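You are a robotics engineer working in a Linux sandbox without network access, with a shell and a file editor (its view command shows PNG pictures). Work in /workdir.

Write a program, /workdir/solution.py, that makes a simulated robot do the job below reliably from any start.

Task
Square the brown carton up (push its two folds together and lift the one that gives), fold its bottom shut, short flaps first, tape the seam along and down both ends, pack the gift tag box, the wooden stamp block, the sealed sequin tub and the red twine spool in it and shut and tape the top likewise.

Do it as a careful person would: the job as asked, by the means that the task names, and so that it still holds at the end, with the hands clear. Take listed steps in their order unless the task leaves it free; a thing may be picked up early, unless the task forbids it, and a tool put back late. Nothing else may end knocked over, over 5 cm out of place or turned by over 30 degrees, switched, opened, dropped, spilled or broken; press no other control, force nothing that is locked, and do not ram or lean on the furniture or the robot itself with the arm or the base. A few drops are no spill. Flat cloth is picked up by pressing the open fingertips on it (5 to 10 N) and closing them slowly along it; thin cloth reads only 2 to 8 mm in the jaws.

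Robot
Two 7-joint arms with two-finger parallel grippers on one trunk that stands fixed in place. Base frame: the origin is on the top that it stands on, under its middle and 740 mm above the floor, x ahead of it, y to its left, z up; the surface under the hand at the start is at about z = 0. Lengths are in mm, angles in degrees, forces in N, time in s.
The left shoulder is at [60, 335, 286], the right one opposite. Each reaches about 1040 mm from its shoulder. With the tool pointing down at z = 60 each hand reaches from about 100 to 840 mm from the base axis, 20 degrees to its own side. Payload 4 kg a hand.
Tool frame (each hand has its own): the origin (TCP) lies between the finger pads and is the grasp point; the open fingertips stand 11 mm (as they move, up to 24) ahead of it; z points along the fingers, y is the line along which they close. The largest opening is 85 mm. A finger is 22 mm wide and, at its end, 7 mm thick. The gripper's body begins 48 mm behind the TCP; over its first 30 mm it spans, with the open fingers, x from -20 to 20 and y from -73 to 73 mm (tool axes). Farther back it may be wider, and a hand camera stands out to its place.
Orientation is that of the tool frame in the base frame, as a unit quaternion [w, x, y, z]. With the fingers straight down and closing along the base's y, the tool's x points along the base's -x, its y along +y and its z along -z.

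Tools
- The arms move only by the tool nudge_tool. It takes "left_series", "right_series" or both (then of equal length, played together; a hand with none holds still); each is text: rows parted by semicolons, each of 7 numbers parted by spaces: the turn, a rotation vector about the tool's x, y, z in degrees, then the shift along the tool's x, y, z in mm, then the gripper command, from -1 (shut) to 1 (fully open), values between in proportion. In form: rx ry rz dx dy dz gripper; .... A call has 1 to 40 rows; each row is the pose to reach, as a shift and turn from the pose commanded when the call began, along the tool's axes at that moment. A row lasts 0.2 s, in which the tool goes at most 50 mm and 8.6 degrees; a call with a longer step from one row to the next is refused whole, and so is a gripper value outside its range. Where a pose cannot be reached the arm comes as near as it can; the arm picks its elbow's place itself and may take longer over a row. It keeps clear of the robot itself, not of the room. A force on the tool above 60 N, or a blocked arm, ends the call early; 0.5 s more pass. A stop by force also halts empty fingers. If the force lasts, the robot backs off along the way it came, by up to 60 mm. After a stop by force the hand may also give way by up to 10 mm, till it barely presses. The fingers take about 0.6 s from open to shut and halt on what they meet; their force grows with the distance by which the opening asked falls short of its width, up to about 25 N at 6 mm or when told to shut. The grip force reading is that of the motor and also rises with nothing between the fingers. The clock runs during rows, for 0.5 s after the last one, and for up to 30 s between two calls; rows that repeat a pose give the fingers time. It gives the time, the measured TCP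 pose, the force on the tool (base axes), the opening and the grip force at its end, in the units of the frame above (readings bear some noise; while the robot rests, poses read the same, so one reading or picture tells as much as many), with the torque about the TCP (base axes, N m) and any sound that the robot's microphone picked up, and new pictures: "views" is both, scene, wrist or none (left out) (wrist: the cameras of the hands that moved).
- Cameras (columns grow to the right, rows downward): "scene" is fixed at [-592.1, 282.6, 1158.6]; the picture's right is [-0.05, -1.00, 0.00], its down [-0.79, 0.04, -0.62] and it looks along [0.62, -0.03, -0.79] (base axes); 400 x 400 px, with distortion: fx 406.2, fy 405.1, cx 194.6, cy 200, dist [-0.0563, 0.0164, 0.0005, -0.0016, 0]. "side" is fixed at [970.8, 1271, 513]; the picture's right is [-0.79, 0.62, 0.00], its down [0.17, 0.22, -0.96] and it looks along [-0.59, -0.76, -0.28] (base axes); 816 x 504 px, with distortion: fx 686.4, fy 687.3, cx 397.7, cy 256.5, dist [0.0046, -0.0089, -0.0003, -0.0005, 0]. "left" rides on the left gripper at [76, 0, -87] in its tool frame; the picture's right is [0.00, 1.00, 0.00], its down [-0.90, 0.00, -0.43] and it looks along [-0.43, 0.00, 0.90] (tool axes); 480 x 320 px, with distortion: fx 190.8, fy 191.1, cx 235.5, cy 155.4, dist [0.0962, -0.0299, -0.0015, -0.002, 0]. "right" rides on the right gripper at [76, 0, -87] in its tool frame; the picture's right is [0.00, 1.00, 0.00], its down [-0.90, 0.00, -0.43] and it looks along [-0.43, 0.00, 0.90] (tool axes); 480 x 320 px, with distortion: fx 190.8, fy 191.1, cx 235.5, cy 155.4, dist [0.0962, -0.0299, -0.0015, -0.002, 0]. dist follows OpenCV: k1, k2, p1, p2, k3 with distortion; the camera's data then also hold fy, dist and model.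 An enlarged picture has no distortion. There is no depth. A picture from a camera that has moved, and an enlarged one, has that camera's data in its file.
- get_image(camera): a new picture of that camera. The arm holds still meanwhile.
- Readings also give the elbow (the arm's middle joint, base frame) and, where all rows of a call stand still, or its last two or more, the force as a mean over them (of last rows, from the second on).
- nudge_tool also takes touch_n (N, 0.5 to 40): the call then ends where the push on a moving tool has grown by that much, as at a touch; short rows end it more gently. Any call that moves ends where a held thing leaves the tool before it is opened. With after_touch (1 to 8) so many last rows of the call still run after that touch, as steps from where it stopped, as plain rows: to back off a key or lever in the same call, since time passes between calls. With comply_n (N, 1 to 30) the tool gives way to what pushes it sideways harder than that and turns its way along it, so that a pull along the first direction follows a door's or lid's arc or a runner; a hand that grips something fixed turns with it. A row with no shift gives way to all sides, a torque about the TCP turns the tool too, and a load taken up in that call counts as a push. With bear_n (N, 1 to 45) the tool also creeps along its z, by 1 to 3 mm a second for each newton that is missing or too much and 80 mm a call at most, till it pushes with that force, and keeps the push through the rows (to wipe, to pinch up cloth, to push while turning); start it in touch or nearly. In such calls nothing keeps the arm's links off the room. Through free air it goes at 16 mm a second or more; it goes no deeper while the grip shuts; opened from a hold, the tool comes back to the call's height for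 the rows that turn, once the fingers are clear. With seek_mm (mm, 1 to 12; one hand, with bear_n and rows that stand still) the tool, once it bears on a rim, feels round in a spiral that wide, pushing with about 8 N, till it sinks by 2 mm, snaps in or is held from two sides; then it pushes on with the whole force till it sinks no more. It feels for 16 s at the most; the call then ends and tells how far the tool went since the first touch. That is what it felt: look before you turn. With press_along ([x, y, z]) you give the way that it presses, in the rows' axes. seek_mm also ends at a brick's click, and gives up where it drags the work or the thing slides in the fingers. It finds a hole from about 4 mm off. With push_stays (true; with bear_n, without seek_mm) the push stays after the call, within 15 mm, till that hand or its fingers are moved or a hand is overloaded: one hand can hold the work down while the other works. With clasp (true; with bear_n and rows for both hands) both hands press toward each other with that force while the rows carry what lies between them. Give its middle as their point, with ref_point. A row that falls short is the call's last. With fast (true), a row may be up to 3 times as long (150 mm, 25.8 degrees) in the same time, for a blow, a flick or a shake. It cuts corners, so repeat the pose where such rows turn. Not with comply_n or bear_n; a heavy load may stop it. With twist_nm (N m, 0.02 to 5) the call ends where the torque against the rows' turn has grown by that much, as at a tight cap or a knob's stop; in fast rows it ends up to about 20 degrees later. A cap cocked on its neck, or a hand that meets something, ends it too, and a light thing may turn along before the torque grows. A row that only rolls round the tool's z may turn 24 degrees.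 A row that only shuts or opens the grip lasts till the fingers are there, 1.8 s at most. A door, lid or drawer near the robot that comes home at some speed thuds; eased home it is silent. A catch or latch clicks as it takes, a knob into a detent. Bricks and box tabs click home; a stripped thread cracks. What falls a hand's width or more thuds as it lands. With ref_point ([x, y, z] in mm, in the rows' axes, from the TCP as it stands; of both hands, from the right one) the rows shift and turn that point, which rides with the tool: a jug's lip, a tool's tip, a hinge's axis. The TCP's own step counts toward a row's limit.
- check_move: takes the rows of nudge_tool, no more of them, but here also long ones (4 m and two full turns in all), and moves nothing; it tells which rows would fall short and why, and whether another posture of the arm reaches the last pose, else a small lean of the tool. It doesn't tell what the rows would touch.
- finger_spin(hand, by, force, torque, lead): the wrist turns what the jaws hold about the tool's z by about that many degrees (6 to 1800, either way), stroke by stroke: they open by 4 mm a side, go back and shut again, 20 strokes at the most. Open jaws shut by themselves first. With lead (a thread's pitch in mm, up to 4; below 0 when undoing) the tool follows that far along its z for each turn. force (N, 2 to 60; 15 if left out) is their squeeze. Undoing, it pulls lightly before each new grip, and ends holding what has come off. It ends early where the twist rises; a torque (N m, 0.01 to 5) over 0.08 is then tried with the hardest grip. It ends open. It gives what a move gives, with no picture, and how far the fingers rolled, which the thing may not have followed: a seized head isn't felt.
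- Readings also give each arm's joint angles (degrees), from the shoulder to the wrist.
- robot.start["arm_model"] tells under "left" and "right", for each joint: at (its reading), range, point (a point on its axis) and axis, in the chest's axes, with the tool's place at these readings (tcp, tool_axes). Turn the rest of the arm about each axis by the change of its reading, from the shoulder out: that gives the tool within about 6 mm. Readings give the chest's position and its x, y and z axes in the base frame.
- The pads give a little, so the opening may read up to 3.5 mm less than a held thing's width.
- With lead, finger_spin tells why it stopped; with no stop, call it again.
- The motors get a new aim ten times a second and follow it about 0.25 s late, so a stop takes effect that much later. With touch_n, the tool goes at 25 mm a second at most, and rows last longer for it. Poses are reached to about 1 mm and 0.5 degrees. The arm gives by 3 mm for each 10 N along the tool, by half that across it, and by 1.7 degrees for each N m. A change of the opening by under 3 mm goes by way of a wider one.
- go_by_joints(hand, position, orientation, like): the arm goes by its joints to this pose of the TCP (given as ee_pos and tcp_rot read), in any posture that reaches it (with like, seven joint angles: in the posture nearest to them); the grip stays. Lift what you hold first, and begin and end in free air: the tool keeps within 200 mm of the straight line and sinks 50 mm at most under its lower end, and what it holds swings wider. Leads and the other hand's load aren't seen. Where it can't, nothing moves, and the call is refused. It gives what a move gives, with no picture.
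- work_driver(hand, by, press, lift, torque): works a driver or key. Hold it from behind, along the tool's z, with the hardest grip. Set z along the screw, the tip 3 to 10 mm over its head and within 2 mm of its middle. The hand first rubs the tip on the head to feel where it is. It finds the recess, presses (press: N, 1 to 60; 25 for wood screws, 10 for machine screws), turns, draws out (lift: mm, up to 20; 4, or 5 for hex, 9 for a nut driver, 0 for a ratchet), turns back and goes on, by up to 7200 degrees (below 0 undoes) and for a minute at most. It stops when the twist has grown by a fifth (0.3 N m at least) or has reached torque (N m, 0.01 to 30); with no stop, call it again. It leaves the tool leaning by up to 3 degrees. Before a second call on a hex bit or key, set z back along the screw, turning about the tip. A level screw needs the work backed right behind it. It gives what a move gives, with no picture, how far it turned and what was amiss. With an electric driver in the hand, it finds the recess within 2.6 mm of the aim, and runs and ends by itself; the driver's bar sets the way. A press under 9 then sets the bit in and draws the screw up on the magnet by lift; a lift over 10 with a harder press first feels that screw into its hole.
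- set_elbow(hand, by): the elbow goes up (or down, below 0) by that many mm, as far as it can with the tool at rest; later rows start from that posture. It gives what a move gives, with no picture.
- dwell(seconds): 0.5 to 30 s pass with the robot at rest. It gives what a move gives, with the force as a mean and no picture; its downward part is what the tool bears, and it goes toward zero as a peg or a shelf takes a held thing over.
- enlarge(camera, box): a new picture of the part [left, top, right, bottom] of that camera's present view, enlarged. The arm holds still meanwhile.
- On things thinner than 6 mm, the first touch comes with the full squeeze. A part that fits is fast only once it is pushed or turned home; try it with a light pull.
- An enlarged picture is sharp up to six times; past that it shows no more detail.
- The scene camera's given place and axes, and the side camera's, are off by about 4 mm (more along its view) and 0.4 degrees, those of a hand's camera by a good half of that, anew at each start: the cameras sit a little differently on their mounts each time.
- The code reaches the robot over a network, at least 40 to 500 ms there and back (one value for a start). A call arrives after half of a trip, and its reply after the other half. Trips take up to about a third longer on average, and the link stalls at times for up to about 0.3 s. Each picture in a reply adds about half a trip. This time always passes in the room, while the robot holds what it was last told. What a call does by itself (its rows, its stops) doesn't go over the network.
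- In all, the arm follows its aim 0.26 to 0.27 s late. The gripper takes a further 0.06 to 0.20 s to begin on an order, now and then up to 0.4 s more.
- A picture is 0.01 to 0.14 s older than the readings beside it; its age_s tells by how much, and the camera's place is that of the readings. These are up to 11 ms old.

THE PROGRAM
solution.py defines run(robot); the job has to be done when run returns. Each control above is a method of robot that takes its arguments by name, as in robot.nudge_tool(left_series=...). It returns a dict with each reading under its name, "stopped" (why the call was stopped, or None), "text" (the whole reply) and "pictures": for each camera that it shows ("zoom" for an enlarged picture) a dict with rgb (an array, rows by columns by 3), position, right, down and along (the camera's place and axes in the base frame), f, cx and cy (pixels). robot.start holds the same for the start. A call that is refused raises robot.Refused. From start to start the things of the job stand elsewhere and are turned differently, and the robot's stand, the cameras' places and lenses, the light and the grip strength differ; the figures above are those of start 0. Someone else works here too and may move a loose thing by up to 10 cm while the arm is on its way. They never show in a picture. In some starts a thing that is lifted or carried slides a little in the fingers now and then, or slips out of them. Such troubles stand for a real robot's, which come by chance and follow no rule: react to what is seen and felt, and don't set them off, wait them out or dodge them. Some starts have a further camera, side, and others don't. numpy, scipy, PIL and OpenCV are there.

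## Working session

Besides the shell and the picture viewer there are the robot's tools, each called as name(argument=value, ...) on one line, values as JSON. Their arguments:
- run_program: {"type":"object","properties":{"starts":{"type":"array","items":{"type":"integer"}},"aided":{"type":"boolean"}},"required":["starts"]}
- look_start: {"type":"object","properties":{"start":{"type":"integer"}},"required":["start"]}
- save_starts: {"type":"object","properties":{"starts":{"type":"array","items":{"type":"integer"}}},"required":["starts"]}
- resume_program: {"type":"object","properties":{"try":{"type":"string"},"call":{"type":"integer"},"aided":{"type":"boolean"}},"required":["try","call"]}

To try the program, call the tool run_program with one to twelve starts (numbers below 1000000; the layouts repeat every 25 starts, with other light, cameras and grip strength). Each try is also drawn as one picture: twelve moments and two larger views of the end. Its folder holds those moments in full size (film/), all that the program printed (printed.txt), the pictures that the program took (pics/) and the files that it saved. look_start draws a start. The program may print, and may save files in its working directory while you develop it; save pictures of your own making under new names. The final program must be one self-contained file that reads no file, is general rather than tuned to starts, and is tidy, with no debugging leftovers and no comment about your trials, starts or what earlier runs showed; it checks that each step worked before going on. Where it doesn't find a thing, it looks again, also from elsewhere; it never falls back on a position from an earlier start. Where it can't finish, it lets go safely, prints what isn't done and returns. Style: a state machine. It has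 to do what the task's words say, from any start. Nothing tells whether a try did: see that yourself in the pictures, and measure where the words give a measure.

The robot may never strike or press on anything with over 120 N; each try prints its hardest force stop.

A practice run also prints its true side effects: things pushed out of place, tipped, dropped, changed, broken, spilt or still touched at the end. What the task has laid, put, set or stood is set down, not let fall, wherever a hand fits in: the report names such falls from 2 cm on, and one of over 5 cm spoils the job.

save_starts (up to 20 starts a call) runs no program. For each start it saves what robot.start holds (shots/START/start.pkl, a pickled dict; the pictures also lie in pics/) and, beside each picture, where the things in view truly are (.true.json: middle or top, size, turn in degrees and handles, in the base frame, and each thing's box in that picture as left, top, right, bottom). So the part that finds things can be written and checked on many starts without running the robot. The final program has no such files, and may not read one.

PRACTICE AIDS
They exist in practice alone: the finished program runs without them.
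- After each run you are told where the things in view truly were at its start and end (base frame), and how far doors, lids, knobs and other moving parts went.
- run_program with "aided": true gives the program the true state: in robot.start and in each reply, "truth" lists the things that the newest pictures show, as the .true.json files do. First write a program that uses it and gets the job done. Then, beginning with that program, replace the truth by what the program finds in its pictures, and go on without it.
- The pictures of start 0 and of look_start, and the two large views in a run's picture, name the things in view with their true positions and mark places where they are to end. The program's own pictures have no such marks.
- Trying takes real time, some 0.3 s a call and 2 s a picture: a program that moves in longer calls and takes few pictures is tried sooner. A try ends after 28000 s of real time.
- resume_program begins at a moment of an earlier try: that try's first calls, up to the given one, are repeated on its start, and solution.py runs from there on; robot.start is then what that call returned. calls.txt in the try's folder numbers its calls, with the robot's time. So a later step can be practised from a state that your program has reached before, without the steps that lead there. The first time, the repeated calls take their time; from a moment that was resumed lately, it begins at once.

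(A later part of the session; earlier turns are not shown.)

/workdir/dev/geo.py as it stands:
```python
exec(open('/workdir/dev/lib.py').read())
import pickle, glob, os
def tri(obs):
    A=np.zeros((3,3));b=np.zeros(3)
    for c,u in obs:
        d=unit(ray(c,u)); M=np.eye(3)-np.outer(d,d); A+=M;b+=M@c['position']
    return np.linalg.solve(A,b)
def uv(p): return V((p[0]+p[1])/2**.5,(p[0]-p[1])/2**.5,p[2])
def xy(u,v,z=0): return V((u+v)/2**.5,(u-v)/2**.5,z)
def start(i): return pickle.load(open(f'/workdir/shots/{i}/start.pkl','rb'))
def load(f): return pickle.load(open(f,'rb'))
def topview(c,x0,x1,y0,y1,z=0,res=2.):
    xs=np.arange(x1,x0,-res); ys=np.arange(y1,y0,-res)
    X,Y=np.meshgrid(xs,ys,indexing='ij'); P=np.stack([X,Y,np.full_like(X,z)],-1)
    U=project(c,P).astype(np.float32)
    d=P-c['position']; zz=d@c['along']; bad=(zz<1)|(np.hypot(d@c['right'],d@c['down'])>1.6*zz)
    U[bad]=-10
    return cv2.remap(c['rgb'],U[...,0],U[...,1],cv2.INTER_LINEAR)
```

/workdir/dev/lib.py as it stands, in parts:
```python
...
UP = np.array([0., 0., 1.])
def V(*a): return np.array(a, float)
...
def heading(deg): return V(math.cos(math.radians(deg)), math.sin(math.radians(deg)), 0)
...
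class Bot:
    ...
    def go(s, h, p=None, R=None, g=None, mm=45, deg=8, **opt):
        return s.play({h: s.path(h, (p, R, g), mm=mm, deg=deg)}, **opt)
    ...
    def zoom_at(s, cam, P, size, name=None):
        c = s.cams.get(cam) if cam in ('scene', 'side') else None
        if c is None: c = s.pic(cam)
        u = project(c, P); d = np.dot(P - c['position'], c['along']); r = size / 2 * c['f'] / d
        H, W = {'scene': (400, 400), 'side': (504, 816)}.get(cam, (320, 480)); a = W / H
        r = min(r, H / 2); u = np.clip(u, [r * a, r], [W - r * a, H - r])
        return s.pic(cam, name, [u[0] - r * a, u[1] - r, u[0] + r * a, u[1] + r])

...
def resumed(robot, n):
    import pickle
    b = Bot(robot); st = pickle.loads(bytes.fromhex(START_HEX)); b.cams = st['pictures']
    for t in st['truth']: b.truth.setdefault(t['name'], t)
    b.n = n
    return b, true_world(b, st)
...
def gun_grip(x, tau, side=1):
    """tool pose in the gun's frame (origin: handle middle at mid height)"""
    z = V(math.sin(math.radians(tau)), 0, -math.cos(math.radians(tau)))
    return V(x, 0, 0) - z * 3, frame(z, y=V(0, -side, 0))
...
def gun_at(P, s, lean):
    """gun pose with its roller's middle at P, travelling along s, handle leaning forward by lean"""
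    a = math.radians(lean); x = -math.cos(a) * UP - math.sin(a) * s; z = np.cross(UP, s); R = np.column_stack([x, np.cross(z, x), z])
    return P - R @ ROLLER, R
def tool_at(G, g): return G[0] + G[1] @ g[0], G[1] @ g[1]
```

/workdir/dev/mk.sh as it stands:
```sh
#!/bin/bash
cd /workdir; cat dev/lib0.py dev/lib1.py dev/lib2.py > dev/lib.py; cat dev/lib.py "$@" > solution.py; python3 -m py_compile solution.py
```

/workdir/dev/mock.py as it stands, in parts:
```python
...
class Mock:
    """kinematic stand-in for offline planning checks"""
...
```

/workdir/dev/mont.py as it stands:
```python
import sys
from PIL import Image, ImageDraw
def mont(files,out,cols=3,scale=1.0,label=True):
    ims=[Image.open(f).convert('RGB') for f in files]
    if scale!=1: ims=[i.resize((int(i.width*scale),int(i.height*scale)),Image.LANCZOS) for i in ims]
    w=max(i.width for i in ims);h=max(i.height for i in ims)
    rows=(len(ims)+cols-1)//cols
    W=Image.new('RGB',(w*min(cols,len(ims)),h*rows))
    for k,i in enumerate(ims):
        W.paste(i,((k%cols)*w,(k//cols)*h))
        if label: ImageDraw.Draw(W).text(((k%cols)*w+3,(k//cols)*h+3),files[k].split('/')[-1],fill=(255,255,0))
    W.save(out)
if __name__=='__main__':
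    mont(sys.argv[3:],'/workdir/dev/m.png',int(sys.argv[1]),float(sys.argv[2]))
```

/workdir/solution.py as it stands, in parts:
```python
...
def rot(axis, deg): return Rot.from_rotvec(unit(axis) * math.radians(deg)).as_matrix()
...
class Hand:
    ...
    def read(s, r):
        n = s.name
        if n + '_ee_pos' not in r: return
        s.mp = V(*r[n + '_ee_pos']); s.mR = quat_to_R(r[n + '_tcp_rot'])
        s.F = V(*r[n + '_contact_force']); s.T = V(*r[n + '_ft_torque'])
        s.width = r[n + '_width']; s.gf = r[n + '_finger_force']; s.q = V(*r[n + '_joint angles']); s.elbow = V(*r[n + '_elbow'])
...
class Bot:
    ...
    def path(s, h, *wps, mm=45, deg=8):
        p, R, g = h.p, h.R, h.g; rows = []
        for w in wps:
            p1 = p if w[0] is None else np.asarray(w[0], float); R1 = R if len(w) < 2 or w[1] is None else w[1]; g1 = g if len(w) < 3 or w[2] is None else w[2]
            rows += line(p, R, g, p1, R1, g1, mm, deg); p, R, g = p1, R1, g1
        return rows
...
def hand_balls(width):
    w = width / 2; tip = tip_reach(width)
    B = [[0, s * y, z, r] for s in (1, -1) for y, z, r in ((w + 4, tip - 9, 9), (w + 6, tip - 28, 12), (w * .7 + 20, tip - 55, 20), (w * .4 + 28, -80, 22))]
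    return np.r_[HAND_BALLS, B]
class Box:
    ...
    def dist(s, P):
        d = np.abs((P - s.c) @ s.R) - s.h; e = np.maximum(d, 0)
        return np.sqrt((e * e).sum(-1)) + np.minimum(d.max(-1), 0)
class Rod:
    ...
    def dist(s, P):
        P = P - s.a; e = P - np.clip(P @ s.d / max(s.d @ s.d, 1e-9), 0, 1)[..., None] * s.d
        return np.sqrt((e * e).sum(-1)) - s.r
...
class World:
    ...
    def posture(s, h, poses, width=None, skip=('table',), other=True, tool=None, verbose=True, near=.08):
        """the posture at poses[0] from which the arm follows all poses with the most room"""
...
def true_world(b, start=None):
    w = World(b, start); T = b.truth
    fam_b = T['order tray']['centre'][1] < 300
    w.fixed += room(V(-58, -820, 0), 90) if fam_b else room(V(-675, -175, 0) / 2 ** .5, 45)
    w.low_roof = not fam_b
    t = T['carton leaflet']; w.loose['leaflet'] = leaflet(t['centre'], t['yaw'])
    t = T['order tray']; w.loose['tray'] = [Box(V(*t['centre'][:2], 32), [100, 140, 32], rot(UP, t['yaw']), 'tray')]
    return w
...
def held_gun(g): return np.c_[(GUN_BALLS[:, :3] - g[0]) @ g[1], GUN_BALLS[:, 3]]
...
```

resume_program(try="028_start13", call=110, aided=true)

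```text
start 13: the program ran to its end; ended at 229 s after 21 calls; force stops 0; side effects: tape gun is still touched; picture: runs/030_start13/film.png
truly, at the start (base frame, mm): brown carton middle [113.0, 198.0, 2.0], turned -135.0 degrees; gift tag box middle [307.0, 579.0, 20.0], turned 48.0 degrees; brown carton inside top [82.0, 230.0, 79.0], turned -135.0 degrees; wooden stamp block middle [396.0, 427.0, 16.0], turned 41.0 degrees; sealed sequin tub middle [458.0, 497.0, 29.0], turned 45.0 degrees; red twine spool middle [375.0, 526.0, 34.0], turned -135.0 degrees; carton leaflet middle [325.0, -14.0, 133.0], turned -135.0 degrees; order tray middle [371.0, 515.0, 5.0], turned 45.0 degrees
truly, at the end (base frame, mm): brown carton middle [275.0, 294.0, 2.0], turned -133.0 degrees; gift tag box middle [322.0, 586.0, 20.0], turned 54.0 degrees; brown carton inside top [242.0, 324.0, 78.0], turned -133.0 degrees; wooden stamp block middle [422.0, 440.0, 16.0], turned 45.0 degrees; sealed sequin tub middle [478.0, 515.0, 29.0], turned 49.0 degrees; red twine spool middle [394.0, 538.0, 34.0], turned -130.0 degrees; teal tape gun middle [256.0, 274.0, 166.0], turned 46.0 degrees; brown carton back wall middle [172.0, 184.0, 11.0], turned to 178.0 degrees (shut 90.0, open 0.0); brown carton left wall middle [299.0, 320.0, 8.0], turned to 2.0 degrees (shut 90.0, open 0.0); brown carton back top flap middle [237.0, 124.0, 11.0], turned to 0.5 degrees (shut 90.0, open 0.0); brown carton back bottom flap middle [107.0, 245.0, 11.0], turned to 0.0 degrees (shut 90.0, open 0.0); brown carton front top flap middle [340.0, 233.0, 2.0], turned to 0.1 degrees (shut 90.0, open 0.0); brown carton front bottom flap middle [210.0, 355.0, 2.0], turned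 to 0.2 degrees (shut 90.0, open 0.0); brown carton left top flap middle [361.0, 262.0, 8.0], turned to 0.0 degrees (shut 90.0, open 0.0); brown carton left bottom flap middle [236.0, 378.0, 8.0], turned to 0.0 degrees (shut 90.0, open 0.0); brown carton right top flap middle [211.0, 101.0, 4.0], turned to -0.1 degrees (shut 90.0, open 0.0)
truly, parts that move: brown carton left wall turns from 90 (shut) to 0 (open) degrees: 2 at the start, 2 to 16.8 on the way, 2 at the end; brown carton back wall turns from 90 (shut) to 0 (open) degrees: 178 at the start, 163.2 to 178 on the way, 178 at the end; brown carton front top flap turns from 90 (shut) to 0 (open) degrees: 0.1 at the start, 0.1 to 0.1 on the way, 0.1 at the end; brown carton front bottom flap turns from 90 (shut) to 0 (open) degrees: 0.2 at the start, 0.2 to 0.2 on the way, 0.2 at the end; brown carton left top flap turns from 90 (shut) to 0 (open) degrees: 0 at the start, 0 to 0 on the way, 0 at the end; brown carton left bottom flap turns from 90 (shut) to 0 (open) degrees: 0 at the start, 0 to 0 on the way, 0 at the end; brown carton back top flap turns from 90 (shut) to 0 (open) degrees: 0.4 at the start, 0.4 to 0.6 on the way, 0.5 at the end; brown carton back bottom flap turns from 90 (shut) to 0 (open) degrees: 0 at the start, 0 to 0 on the way, 0 at the end
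#111 t195 l [239.8 253.3 236.4] err 2.3/0.8 F [ 0.2  0.  -3.8] w 22.1 q [ 51  24  32 110  -2  90  30]  
#112 t197 l [339.9 360.9 239.1] err 1.2/0.4 F [-0.2 -0.2 -5.8] w 22.1 q [ 40  29  38 102   8  86  39]  
#113 t200 l [339.6 360.1 214.5] err 9.2/0.4 F [ 0.2  0.1 -1.9] w 22.1 q [ 39  31  37 103   8  82  38] stopped in row 1 (left hand): touch 
z 19.201866670643057
#114 t200 l [341.3 361.3 213.5] err 5.2/0.3 F [ 1.8  0.7 13.6] w 22.1 q [ 38  32  36 103   8  82  39]  
#116 t205 l [308.4 325.9 215.3] err 7.5/0.3 F [ 1.9  2.8 20.6] w 22.1 q [ 44  29  35 107   6  83  33]  
#118 t207 l [305.8 325.  237.5] err 1.3/0.4 F [-0.5  0.3 -4.9] w 22.1 q [ 45  26  35 106   7  86  32]  
#119 t209 l [338.1 212.8 239. ] err 1.5/0.2 F [-0.4  0.5 -3.3] w 22.1 q [50 34 32 90 -1 97 26]  
#120 t211 l [338.2 213.8 217.5] err 12.3/0.2 F [ 0.2  0.7 -2.5] w 22.1 q [50 36 31 92 -2 94 25] stopped in row 1 (left hand): touch 
z 22.201866670643057
#121 t212 l [338.4 211.4 216.8] err 5.4/0.3 F [ 0.7  1.  12. ] w 22.1 q [50 36 30 91 -2 94 25]  
#123 t217 l [304.4 174.8 216.8] err 5.4/0.3 F [ 1.3  1.7 12.2] w 22.1 q [55 35 29 93 -5 94 20]  
#125 t219 l [302.6 174.1 241.1] err 1.9/0.3 F [ 0.8 -0.2 -4.1] w 22.1 q [55 33 29 92 -4 98 19]  
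#126 t221 l [259.8 273.4 224.2] err 1.1/0.2 F [ 0.1 -0.3 -3.9] w 22.1 q [ 76  29  37 116  14  82 -14]  
#127 t223 l [259.  273.2 197. ] err 8.2/0.9 F [-0.7 -0.2 -1.3] w 22.1 q [ 76  33  36 117  13  77 -14] stopped in row 1 (left hand): touch 
z 18.093112437848646
#128 t224 l [259.8 275.1 196. ] err 3.1/1.1 F [-0.3 -1.1  8. ] w 22.1 q [ 75  34  36 117  13  77 -14]  
#130 t228 l [226.5 239.6 196.4] err 4.0/1.9 F [1.1 0.7 8.6] w 22.3 q [ 81  34  34 115   9  81 -19]
```

```bash
cd /workdir && python3 dev/mont.py 3 0.7 runs/030_start13/a0.png runs/030_start13/a1.png runs/030_start13/a2.png
```

```text
(no output)
```

View /workdir/dev/m.png

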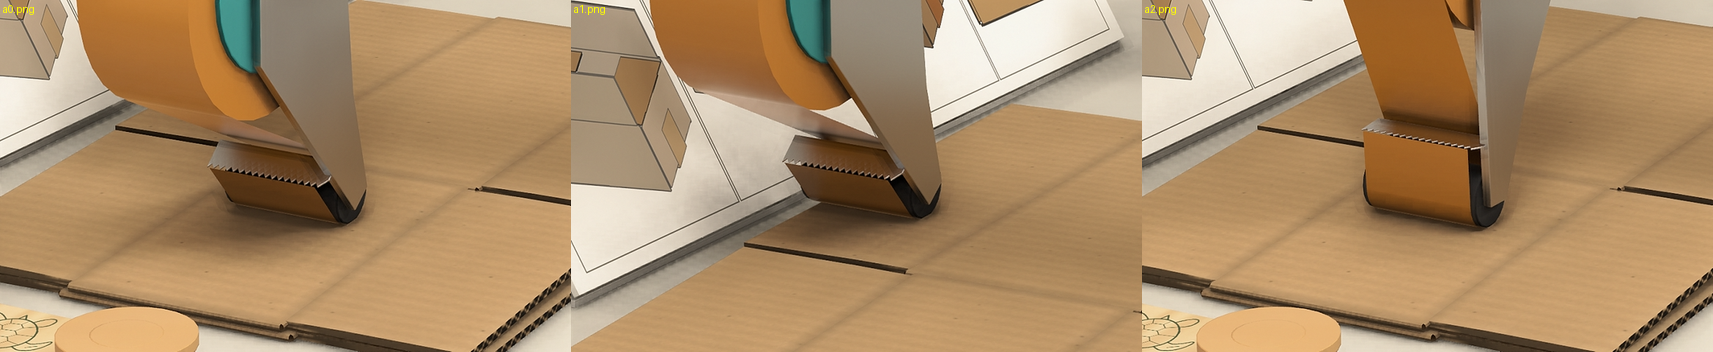

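```bash
cd /workdir && cat > dev/e3.py <<'E'
def run(robot):
    b,w=resumed(robot,110); L,R_=b.L,b.R; L.g=-1; R_.g=0
    g=gun_grip(45,50,1)
    s=heading(227); C=V(275,294,0); ey=heading(-43)
    T=lambda a,z,l: tool_at(gun_at(C+s*a+UP*z,s,l),g)
    b.go(L,*T(235,22,-30),mm=10,deg=3); b.go(L,*T(276,32,-30),mm=10); b.go(L,*T(276,8,-30),touch_n=8); z=(L.p-T(276,0,-30)[0])[2]; print('z',z)
    b.go(L,*T(276,z-1,-30)); b.zoom_at('side',C+s*260+UP*20,120,'a0')
    b.go(L,*T(296,z+20,-20),mm=5);  b.zoom_at('side',C+s*260+UP*20,150,'a1')
    T=lambda a,z,l: tool_at(gun_at(C+s*a+UP*z,s,l),g)
    b.go(L,*T(200,60,0)); b.go(L,*T(200,15,0),touch_n=8); b.go(L,*T(130,19,0),mm=6);  b.zoom_at('side',C+s*160+UP*20,150,'a2')
E
dev/mk.sh dev/hex_start.py dev/e3.py
```

```text
(no output)
```

resume_program(try="028_start13", call=110, aided=true)

```text
start 13: the program ran to its end; ended at 214 s after 11 calls; force stops 0; side effects: order tray was pushed out of place; tape gun is still touched; picture: runs/031_start13/film.png
truly, at the start (base frame, mm): brown carton middle [113.0, 198.0, 2.0], turned -135.0 degrees; gift tag box middle [307.0, 579.0, 20.0], turned 48.0 degrees; brown carton inside top [82.0, 230.0, 79.0], turned -135.0 degrees; wooden stamp block middle [396.0, 427.0, 16.0], turned 41.0 degrees; sealed sequin tub middle [458.0, 497.0, 29.0], turned 45.0 degrees; red twine spool middle [375.0, 526.0, 34.0], turned -135.0 degrees; carton leaflet middle [325.0, -14.0, 133.0], turned -135.0 degrees; order tray middle [371.0, 515.0, 5.0], turned 45.0 degrees
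truly, at the end (base frame, mm): brown carton middle [377.0, 414.0, 2.0], turned -131.0 degrees; gift tag box middle [389.0, 675.0, 20.0], turned 55.0 degrees; brown carton inside top [343.0, 443.0, 79.0], turned -131.0 degrees; wooden stamp block middle [490.0, 531.0, 16.0], turned 46.0 degrees; sealed sequin tub middle [545.0, 606.0, 29.0], turned 50.0 degrees; red twine spool middle [461.0, 629.0, 34.0], turned -129.0 degrees; teal tape gun middle [221.0, 236.0, 163.0], turned -5.0 degrees; brown carton back wall middle [281.0, 303.0, 37.0], turned to 168.0 degrees (shut 90.0, open 0.0); brown carton right top flap middle [320.0, 219.0, 17.0], turned to -0.0 degrees (shut 90.0, open 0.0); brown carton back bottom flap middle [214.0, 361.0, 37.0], turned to 0.0 degrees (shut 90.0, open 0.0); brown carton back top flap middle [347.0, 245.0, 36.0], turned to 0.4 degrees (shut 90.0, open 0.0); brown carton right bottom flap middle [192.0, 331.0, 17.0], turned to 0.1 degrees (shut 90.0, open 0.0); carton leaflet middle [325.0, -14.0, 133.0], turned -135.0 degrees; brown carton front top flap middle [444.0, 355.0, 2.0], turned to 0.1 degrees (shut 90.0, open 0.0); brown carton front bottom flap middle [310.0, 472.0, 2.0], turned to 0.2 degrees (shut 90.0, open 0.0); brown carton left wall middle [401.0, 441.0, 22.0], turned to 12.0 degrees (shut 90.0, open 0.0)
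truly, parts that move: brown carton left wall turns from 90 (shut) to 0 (open) degrees: 2 at the start, 2 to 28 on the way, 12 at the end; brown carton back wall turns from 90 (shut) to 0 (open) degrees: 178 at the start, 152 to 178 on the way, 168 at the end; brown carton front top flap turns from 90 (shut) to 0 (open) degrees: 0.1 at the start, 0.1 to 0.1 on the way, 0.1 at the end; brown carton front bottom flap turns from 90 (shut) to 0 (open) degrees: 0.2 at the start, 0.2 to 0.2 on the way, 0.2 at the end; brown carton left top flap turns from 90 (shut) to 0 (open) degrees: 0 at the start, 0 to 0 on the way, 0 at the end; brown carton left bottom flap turns from 90 (shut) to 0 (open) degrees: 0 at the start, 0 to 0 on the way, 0 at the end; brown carton back top flap turns from 90 (shut) to 0 (open) degrees: 0.4 at the start, 0.4 to 0.4 on the way, 0.4 at the end; brown carton back bottom flap turns from 90 (shut) to 0 (open) degrees: 0 at the start, 0 to 0 on the way, 0 at the end
#111 t196 l [202.2 213.9 171.7] err 3.0/0.5 F [ 0.2  0.3 -2.1] w 22.1 q [ 42  34  26 114 -16  84  49]  
#112 t198 l [174.3 184.1 182. ] err 2.8/0.4 F [-0.3  0.  -4.9] w 22.1 q [ 47  32  24 116 -18  85  44]  
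#113 t200 l [174.1 183.7 160.8] err 0.6/0.9 F [-0.2 -0.1 -0.3] w 22.1 q [ 46  35  23 116 -20  82  46] stopped in row 1 (left hand): touch 
z 8.166855225096526
#114 t201 l [174.6 182.8 161.5] err 1.8/0.5 F [-0.2  0.   4.2] w 22.1 q [ 46  35  23 116 -20  82  45]  
#116 t206 l [141.1 147.3 197.9] err 2.5/0.9 F [-0.1 -0.1 -3.6] w 22.1 q [ 60  26  23 115 -19  84  25]  
#118 t208 l [160.7 169.6 254.1] err 2.4/1.4 F [-0.4 -0.3 -4. ] w 22.1 q [ 70  19  25 110  -7  93   2]  
#119 t210 l [162.  169.8 207.6] err 2.8/1.2 F [-1.7 -0.8 -5.1] w 22.1 q [ 70  24  26 113  -9  85   4]  
#120 t214 l [209.6 221.5 214.2] err 0.7/1.3 F [-1.  -1.  -4.3] w 22.1 q [ 61  23  28 114  -3  84  12]
```

```bash
cd /workdir && python3 dev/mont.py 3 0.7 runs/031_start13/a0.png runs/031_start13/a1.png runs/031_start13/a2.png
```

```text
(no output)
```

View /workdir/dev/m.png

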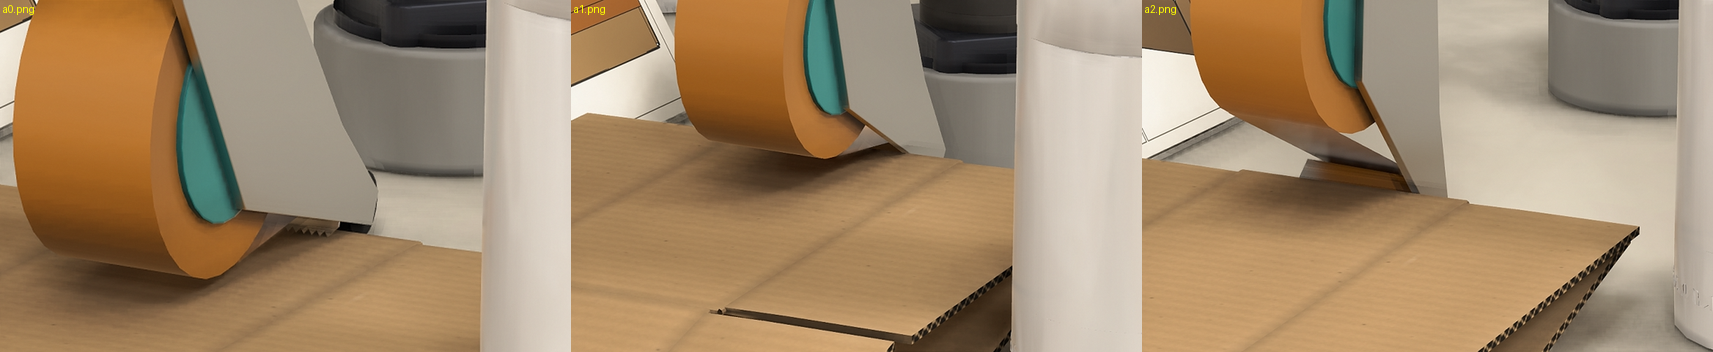

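```bash
cd /workdir
cat > dev/t.py <<'E'
exec(open('/workdir/dev/geo.py').read())
import sys; sys.path[:0]=['/workdir/dev','/workdir']; from mock import Mock
import solution as S, itertools,time
b=Bot(Mock(13,S)); w=true_world(b)
res=[];t=time.time()
for h,tau,side,az,C in itertools.product((b.L,b.R),(52,),(1,-1),range(0,360,15),((180,0),(180,-60),(240,30),(300,30),(360,30),(420,30))):
    g=gun_grip(45,tau,side); s=heading(az); c=xy(*C); out=[]
    if Box(c,[110,75,200],rot(UP,az)).dist(V(60,335,0))<55 or Box(c,[110,75,200],rot(UP,az)).dist(V(70,20,0))<10: continue
    for H in (109,180):
        keys=[(-122,H-45,-12),(-122,H+12,-10),(0,H+12,0),(122,H+12,30),(122,H-50,52)]
        poses=[tool_at(gun_at(c+s*a+UP*z,s,l),g) for a,z,l in keys]
        tool=np.r_[hand_balls(21),held_gun(g)]
        r=w.posture(h,poses,tool=tool,verbose=False,near=0,other=False,skip=('table','tray'))
        if h is b.R: r=[k for k in r if k[0][1]<0]
        if not r or r[0][1]<10: break
        out.append('%s %.0f'%(np.round(r[0][0]).astype(int),r[0][1]))
    if len(out)==2: print(h.name,tau,side,az,C,*out)
print(time.time()-t)
E
python3 dev/t.py
```

```text
left 52 1 0 (180, 0) [  51  -64  -46  139  -37   55 -165] 15 [  99  -28  -47  129 -160  -57  -59] 44
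left 52 1 15 (240, 30) [  38  -59  -47  141  -34   49 -168] 14 [  90  -26  -41  130 -156  -58  -62] 18
left 52 1 45 (360, 30) [  30  -32  -58  141 -169  -36  -47] 17 [  56  -26  -40  130 -157  -55  -58] 58
left 52 1 60 (360, 30) [-38 -86 -32 133 124 -87  40] 27 [ 92  -7 -14 124  41  69  90] 60
left 52 1 60 (420, 30) [  12  -24  -62  140 -157  -33  -58] 22 [  41  -22  -39  130 -152  -53  -60] 60
left 52 1 75 (360, 30) [ -28  -20 -105  124 -153  -46  -79] 22 [ 77   2 -20 116  42  73  85] 60
left 52 1 75 (420, 30) [ -72   -3 -153  131   51   52   83] 32 [ 94  -5   5 123  44  68  92] 60
left 52 -1 0 (180, 0) [ 59 -55 -52 139 -27  46  -2] 22 [ 76 -43 -47 129  -3  53 -26] 44
left 52 -1 0 (180, -60) [ 66 -59 -58 133 -24  55 -17] 25 [ 61 -63 -43 124 -25  70  -3] 44
left 52 -1 15 (180, -60) [ 44 -65 -59 127 -32  62 -13] 22 [ 46 -60 -52 119 -24  69 -13] 44
left 52 -1 15 (240, 30) [ 46 -50 -52 140 -22  42  -6] 14 [ 80 -30 -44 130  18  55 -52] 18
left 52 -1 45 (360, 30) [ 34 -29 -58 141  17  37 -56] 17 [ 36 -36 -44 130   6  50 -33] 59
left 52 -1 60 (360, 30) [ -39  -86  -32  133  124  -89 -139] 27 [ 82  -7 -23 124  40  68 -88] 60
left 52 -1 60 (420, 30) [ 16 -21 -61 140  30  36 -67] 22 [ 24 -28 -45 129  17  48 -44] 60
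left 52 -1 75 (360, 30) [-28 -57 -69 124 -33  51 -11] 23 [ 69   2 -28 116  42  73 -95] 60
left 52 -1 75 (420, 30) [ -72   -3 -153  131   51   52  -97] 32 [ 90  -5   2 123  44  68 -88] 60
left 52 -1 345 (180, -60) [ 78 -69 -43 138 -29  62   2] 20 [ 86 -59 -39 128 -16  66  -9] 33
25.424983739852905
```

```bash
cd /workdir; ls; ls dev; ls runs | tail -8
```

```text
__pycache__
dev
pics
runs
shots
solution.py
start0
e1.py
e2.py
e3.py
geo.py
hex.py
hex_start.py
layouts.py
lib.py
lib0.py
lib1.py
lib2.py
m.png
m2.png
mk.sh
mock.py
mont.py
t.py
tab.py
024_start13
025_start13
026_start13
027_start13
028_start13
029_start13
030_start13
031_start13
```

```bash
cd /workdir; cat dev/lib0.py; cat dev/lib2.py; cat dev/mk.sh
```

```text
import json, math
import numpy as np
import cv2
from scipy.spatial.transform import Rotation as Rot
from PIL import Image
np.set_printoptions(precision=1, suppress=True, linewidth=160)

UP = np.array([0., 0., 1.])
def V(*a): return np.array(a, float)
def unit(v):
    v = np.asarray(v, float); return v / np.linalg.norm(v)
def rot(axis, deg): return Rot.from_rotvec(unit(axis) * math.radians(deg)).as_matrix()
def rotvec(R): return np.degrees(Rot.from_matrix(R).as_rotvec())
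def quat_to_R(q): return Rot.from_quat([q[1], q[2], q[3], q[0]]).as_matrix()
def R_to_quat(R):
    x, y, z, w = Rot.from_matrix(R).as_quat(); return [float(w), float(x), float(y), float(z)]
def frame(z, x=None, y=None):
    z = unit(z)
    if x is not None:
        x = unit(np.asarray(x, float) - z * np.dot(x, z)); y = np.cross(z, x)
    else:
        y = unit(np.asarray(y, float) - z * np.dot(y, z)); x = np.cross(y, z)
    return np.column_stack([x, y, z])
def heading(deg): return V(math.cos(math.radians(deg)), math.sin(math.radians(deg)), 0)
def down(deg): return frame(-UP, x=heading(deg))

class Hand:
    def __init__(s, name, r):
        s.name = name; s.read(r); s.p, s.R = s.mp.copy(), s.mR.copy(); s.g = float(np.clip(s.width / 42.5 - 1, -1, 1))
    def read(s, r):
        n = s.name
        if n + '_ee_pos' not in r: return
        s.mp = V(*r[n + '_ee_pos']); s.mR = quat_to_R(r[n + '_tcp_rot'])
        s.F = V(*r[n + '_contact_force']); s.T = V(*r[n + '_ft_torque'])
        s.width = r[n + '_width']; s.gf = r[n + '_finger_force']; s.q = V(*r[n + '_joint angles']); s.elbow = V(*r[n + '_elbow'])
    def sync(s): s.p, s.R = s.mp.copy(), s.mR.copy()

def line(p0, R0, g0, p1, R1, g1, mm=45, deg=8, n=None):
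    rv = rotvec(R0.T @ R1)
    if n is None: n = max(1, math.ceil(max(np.linalg.norm(p1 - p0) / mm, np.linalg.norm(rv) / deg)))
    return [(p0 + (p1 - p0) * k / n, R0 @ Rot.from_rotvec(np.radians(rv) * k / n).as_matrix(), g1) for k in range(1, n + 1)]

class Bot:
    def __init__(s, robot):
        s.robot = robot; s.last = robot.start
        s.L = Hand('left', robot.start); s.R = Hand('right', robot.start); s.n = 0; s.verbose = True
        s.truth = {}; s.note(robot.start); s.cams = robot.start.get('pictures')
    def note(s, r):
        s.last = r; s.L.read(r); s.R.read(r)
        for t in r.get('truth') or []: s.truth[t['name']] = t
        return r
    def call(s, name, **k):
        s.n += 1
        return s.note(getattr(s.robot, name)(**k))
    def series(s, h, rows):
        return ';'.join(' '.join('%.3f' % v for v in [*rotvec(h.R.T @ R), *(h.R.T @ (p - h.p)), g]) for p, R, g in rows)
    def play(s, paths, **opt):
        n = max(len(r) for r in paths.values())
        paths = {h: r + [r[-1]] * (n - len(r)) for h, r in paths.items()}
        for a in range(0, n, 40):
            k = {h.name + '_series': s.series(h, r[a:a + 40]) for h, r in paths.items()}
            r = s.call('nudge_tool', **k, **opt)
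            for h, rows in paths.items():
                h.p, h.R, h.g = rows[a:a + 40][-1]
                err = np.linalg.norm(h.mp - h.p); ea = np.linalg.norm(rotvec(h.R.T @ h.mR))
                if s.verbose: print('#%d t%.0f' % (s.n, r['t']), h.name[0], h.mp, 'err %.1f/%.1f' % (err, ea), 'F', h.F, 'w %.1f' % h.width, 'q', np.round(h.q).astype(int), (r['stopped'] or '').split(';')[0].replace('the force on the tool changed by as much as was asked', 'touch'), s.extra(r))
                if r['stopped'] or opt.get('bear_n') or opt.get('comply_n') or err > 4 + 0.35 * np.linalg.norm(h.F): h.sync()
            if r['stopped']: break
        return r
    def extra(s, r):
        return ' | '.join(l for l in r['text'].split('\n') if not l.startswith(('t:', 'left_', 'right_', 'chest', 'pictures', 'left joints', 'right joints', 'stopped in', 'hardest', 'stops so')))
    def path(s, h, *wps, mm=45, deg=8):
        p, R, g = h.p, h.R, h.g; rows = []
        for w in wps:
            p1 = p if w[0] is None else np.asarray(w[0], float); R1 = R if len(w) < 2 or w[1] is None else w[1]; g1 = g if len(w) < 3 or w[2] is None else w[2]
            rows += line(p, R, g, p1, R1, g1, mm, deg); p, R, g = p1, R1, g1
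        return rows
    def go(s, h, p=None, R=None, g=None, mm=45, deg=8, **opt):
        return s.play({h: s.path(h, (p, R, g), mm=mm, deg=deg)}, **opt)
    def go2(s, l, r, mm=45, deg=8, **opt):
        n = max(len(s.path(s.L, l, mm=mm, deg=deg)), len(s.path(s.R, r, mm=mm, deg=deg)))
        P = {}
        for h, w in ((s.L, l), (s.R, r)):
            e = s.path(h, w)[-1]; P[h] = line(h.p, h.R, h.g, *e, n=n)
        return s.play(P, **opt)
    def jump(s, h, p, R, like=None, quiet=False):
        k = {} if like is None else {'like': [float(a) for a in like]}
        try: r = s.call('go_by_joints', hand=h.name, position=[float(a) for a in p], orientation=R_to_quat(R), **k)
        except s.robot.Refused as e:
            print('jump refused', e); return None
        if not quiet or s.extra(r): print('#%d t%.0f jump' % (s.n, r['t']), h.name[0], h.mp, 'q', np.round(h.q).astype(int), (r['stopped'] or '').split(';')[0].replace('the force on the tool changed by as much as was asked', 'touch'), s.extra(r))
        h.sync(); return r
    def pic(s, cam, name=None, box=None):
        r = s.call('get_image', camera=cam) if box is None else s.call('enlarge', camera=cam, box=[int(b) for b in box])
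        p = r['pictures']['zoom' if box is not None else cam]
        if name:
            import pickle
            Image.fromarray(p['rgb']).save(name + '.png'); pickle.dump(p, open(name + '.pkl', 'wb'))
        return p
    def zoom_at(s, cam, P, size, name=None):
        c = s.cams.get(cam) if cam in ('scene', 'side') else None
        if c is None: c = s.pic(cam)
        u = project(c, P); d = np.dot(P - c['position'], c['along']); r = size / 2 * c['f'] / d
        H, W = {'scene': (400, 400), 'side': (504, 816)}.get(cam, (320, 480)); a = W / H
        r = min(r, H / 2); u = np.clip(u, [r * a, r], [W - r * a, H - r])
        return s.pic(cam, name, [u[0] - r * a, u[1] - r, u[0] + r * a, u[1] + r])

def project(c, P):
    d = np.asarray(P, float) - c['position']
    z = d @ c['along']; x = d @ c['right'] / z; y = d @ c['down'] / z
    if c.get('dist') is not None:
        k1, k2, p1, p2, k3 = c['dist']; r2 = x * x + y * y; f = 1 + k1 * r2 + k2 * r2 ** 2 + k3 * r2 ** 3
        x, y = x * f + 2 * p1 * x * y + p2 * (r2 + 2 * x * x), y * f + p1 * (r2 + 2 * y * y) + 2 * p2 * x * y
    return np.stack([c['cx'] + c['f'] * x, c['cy'] + c.get('fy', c['f']) * y], -1)
def ray(c, uv):
    uv = np.asarray(uv, float); K = np.array([[c['f'], 0, c['cx']], [0, c.get('fy', c['f']), c['cy']], [0, 0, 1]])
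    n = cv2.undistortPoints(uv.reshape(-1, 1, 2), K, c.get('dist')).reshape(uv.shape)
    return n[..., :1] * c['right'] + n[..., 1:] * c['down'] + c['along']
def on_level(c, uv, z):
    d = ray(c, uv); return c['position'] + d * ((z - c['position'][2]) / d[..., 2:])
def cam_pose(target, dist, az, tilt=0):
    """tool pose whose camera looks at target; az: heading of the picture's up"""
    al = unit(-UP * math.cos(math.radians(tilt)) + heading(az) * math.sin(math.radians(tilt)))
    C = frame(al, x=heading(az))           # x = picture's up
    R = C @ rot([0, 1, 0], 25.5)
    return np.asarray(target, float) - al * dist - R @ V(76, 0, -87), R

def brief(b, keys=('carton',)):
    out = []
    for n, t in sorted(b.truth.items()):
        if any(k in n for k in keys):
            if 'now' in t and abs(t['now'])<1.5 or 'back wall' in n and 'brown carton left wall' in b.truth: continue
            if 'now' in t: out.append('%s=%g' % (n.replace('brown carton ', '').replace(' flap', '').replace('bottom', 'B').replace('top', 'T'), t['now']))
            elif 'centre' in t and 'leaflet' not in n: out.append('%s %s yaw %d tilt %d' % (n, np.round(t['centre']).astype(int).tolist(), t['yaw'], t['tilt']))
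    print('   ', ', '.join(out))
def snap(b, name, P=V(150, 150, 80), size=520, cam='scene', keys=('carton',)):
    b.truth = {k: v for k, v in b.truth.items() if 'now' not in v}
    b.zoom_at(cam, P, size, name); brief(b, keys)
def carton(b):
    t=b.truth['brown carton']; return V(*t['centre'])*[1,1,0], t['yaw'], heading(t['yaw'])
def resumed(robot, n):
    import pickle
    b = Bot(robot); st = pickle.loads(bytes.fromhex(START_HEX)); b.cams = st['pictures']
    for t in st['truth']: b.truth.setdefault(t['name'], t)
    b.n = n
    return b, true_world(b, st)
def xy(u,v,z=0): return V((u+v)/2**.5,(u-v)/2**.5,z)
def uv(p): return V((p[0]+p[1])/2**.5,(p[0]-p[1])/2**.5,p[2])
def gun_pose(t): return V(*t['handles'][0]), rot(UP, t['yaw'])
def gun_grip(x, tau, side=1):
    """tool pose in the gun's frame (origin: handle middle at mid height)"""
    z = V(math.sin(math.radians(tau)), 0, -math.cos(math.radians(tau)))
    return V(x, 0, 0) - z * 3, frame(z, y=V(0, -side, 0))
GUN_BALLS = np.array([[-40, 0, 0, 20], [-10, 0, 0, 20], [133, 27, 0, 60], [190, -10, 0, 35], [235, -28, 0, 32]], float)
def held_gun(g): return np.c_[(GUN_BALLS[:, :3] - g[0]) @ g[1], GUN_BALLS[:, 3]]
ROLLER = V(238, -33, 0)
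def gun_at(P, s, lean):
    """gun pose with its roller's middle at P, travelling along s, handle leaning forward by lean"""
    a = math.radians(lean); x = -math.cos(a) * UP - math.sin(a) * s; z = np.cross(UP, s); R = np.column_stack([x, np.cross(z, x), z])
    return P - R @ ROLLER, R
def tool_at(G, g): return G[0] + G[1] @ g[0], G[1] @ g[1]
#!/bin/bash
cd /workdir; cat dev/lib0.py dev/lib1.py dev/lib2.py > dev/lib.py; cat dev/lib.py "$@" > solution.py; python3 -m py_compile solution.py
```

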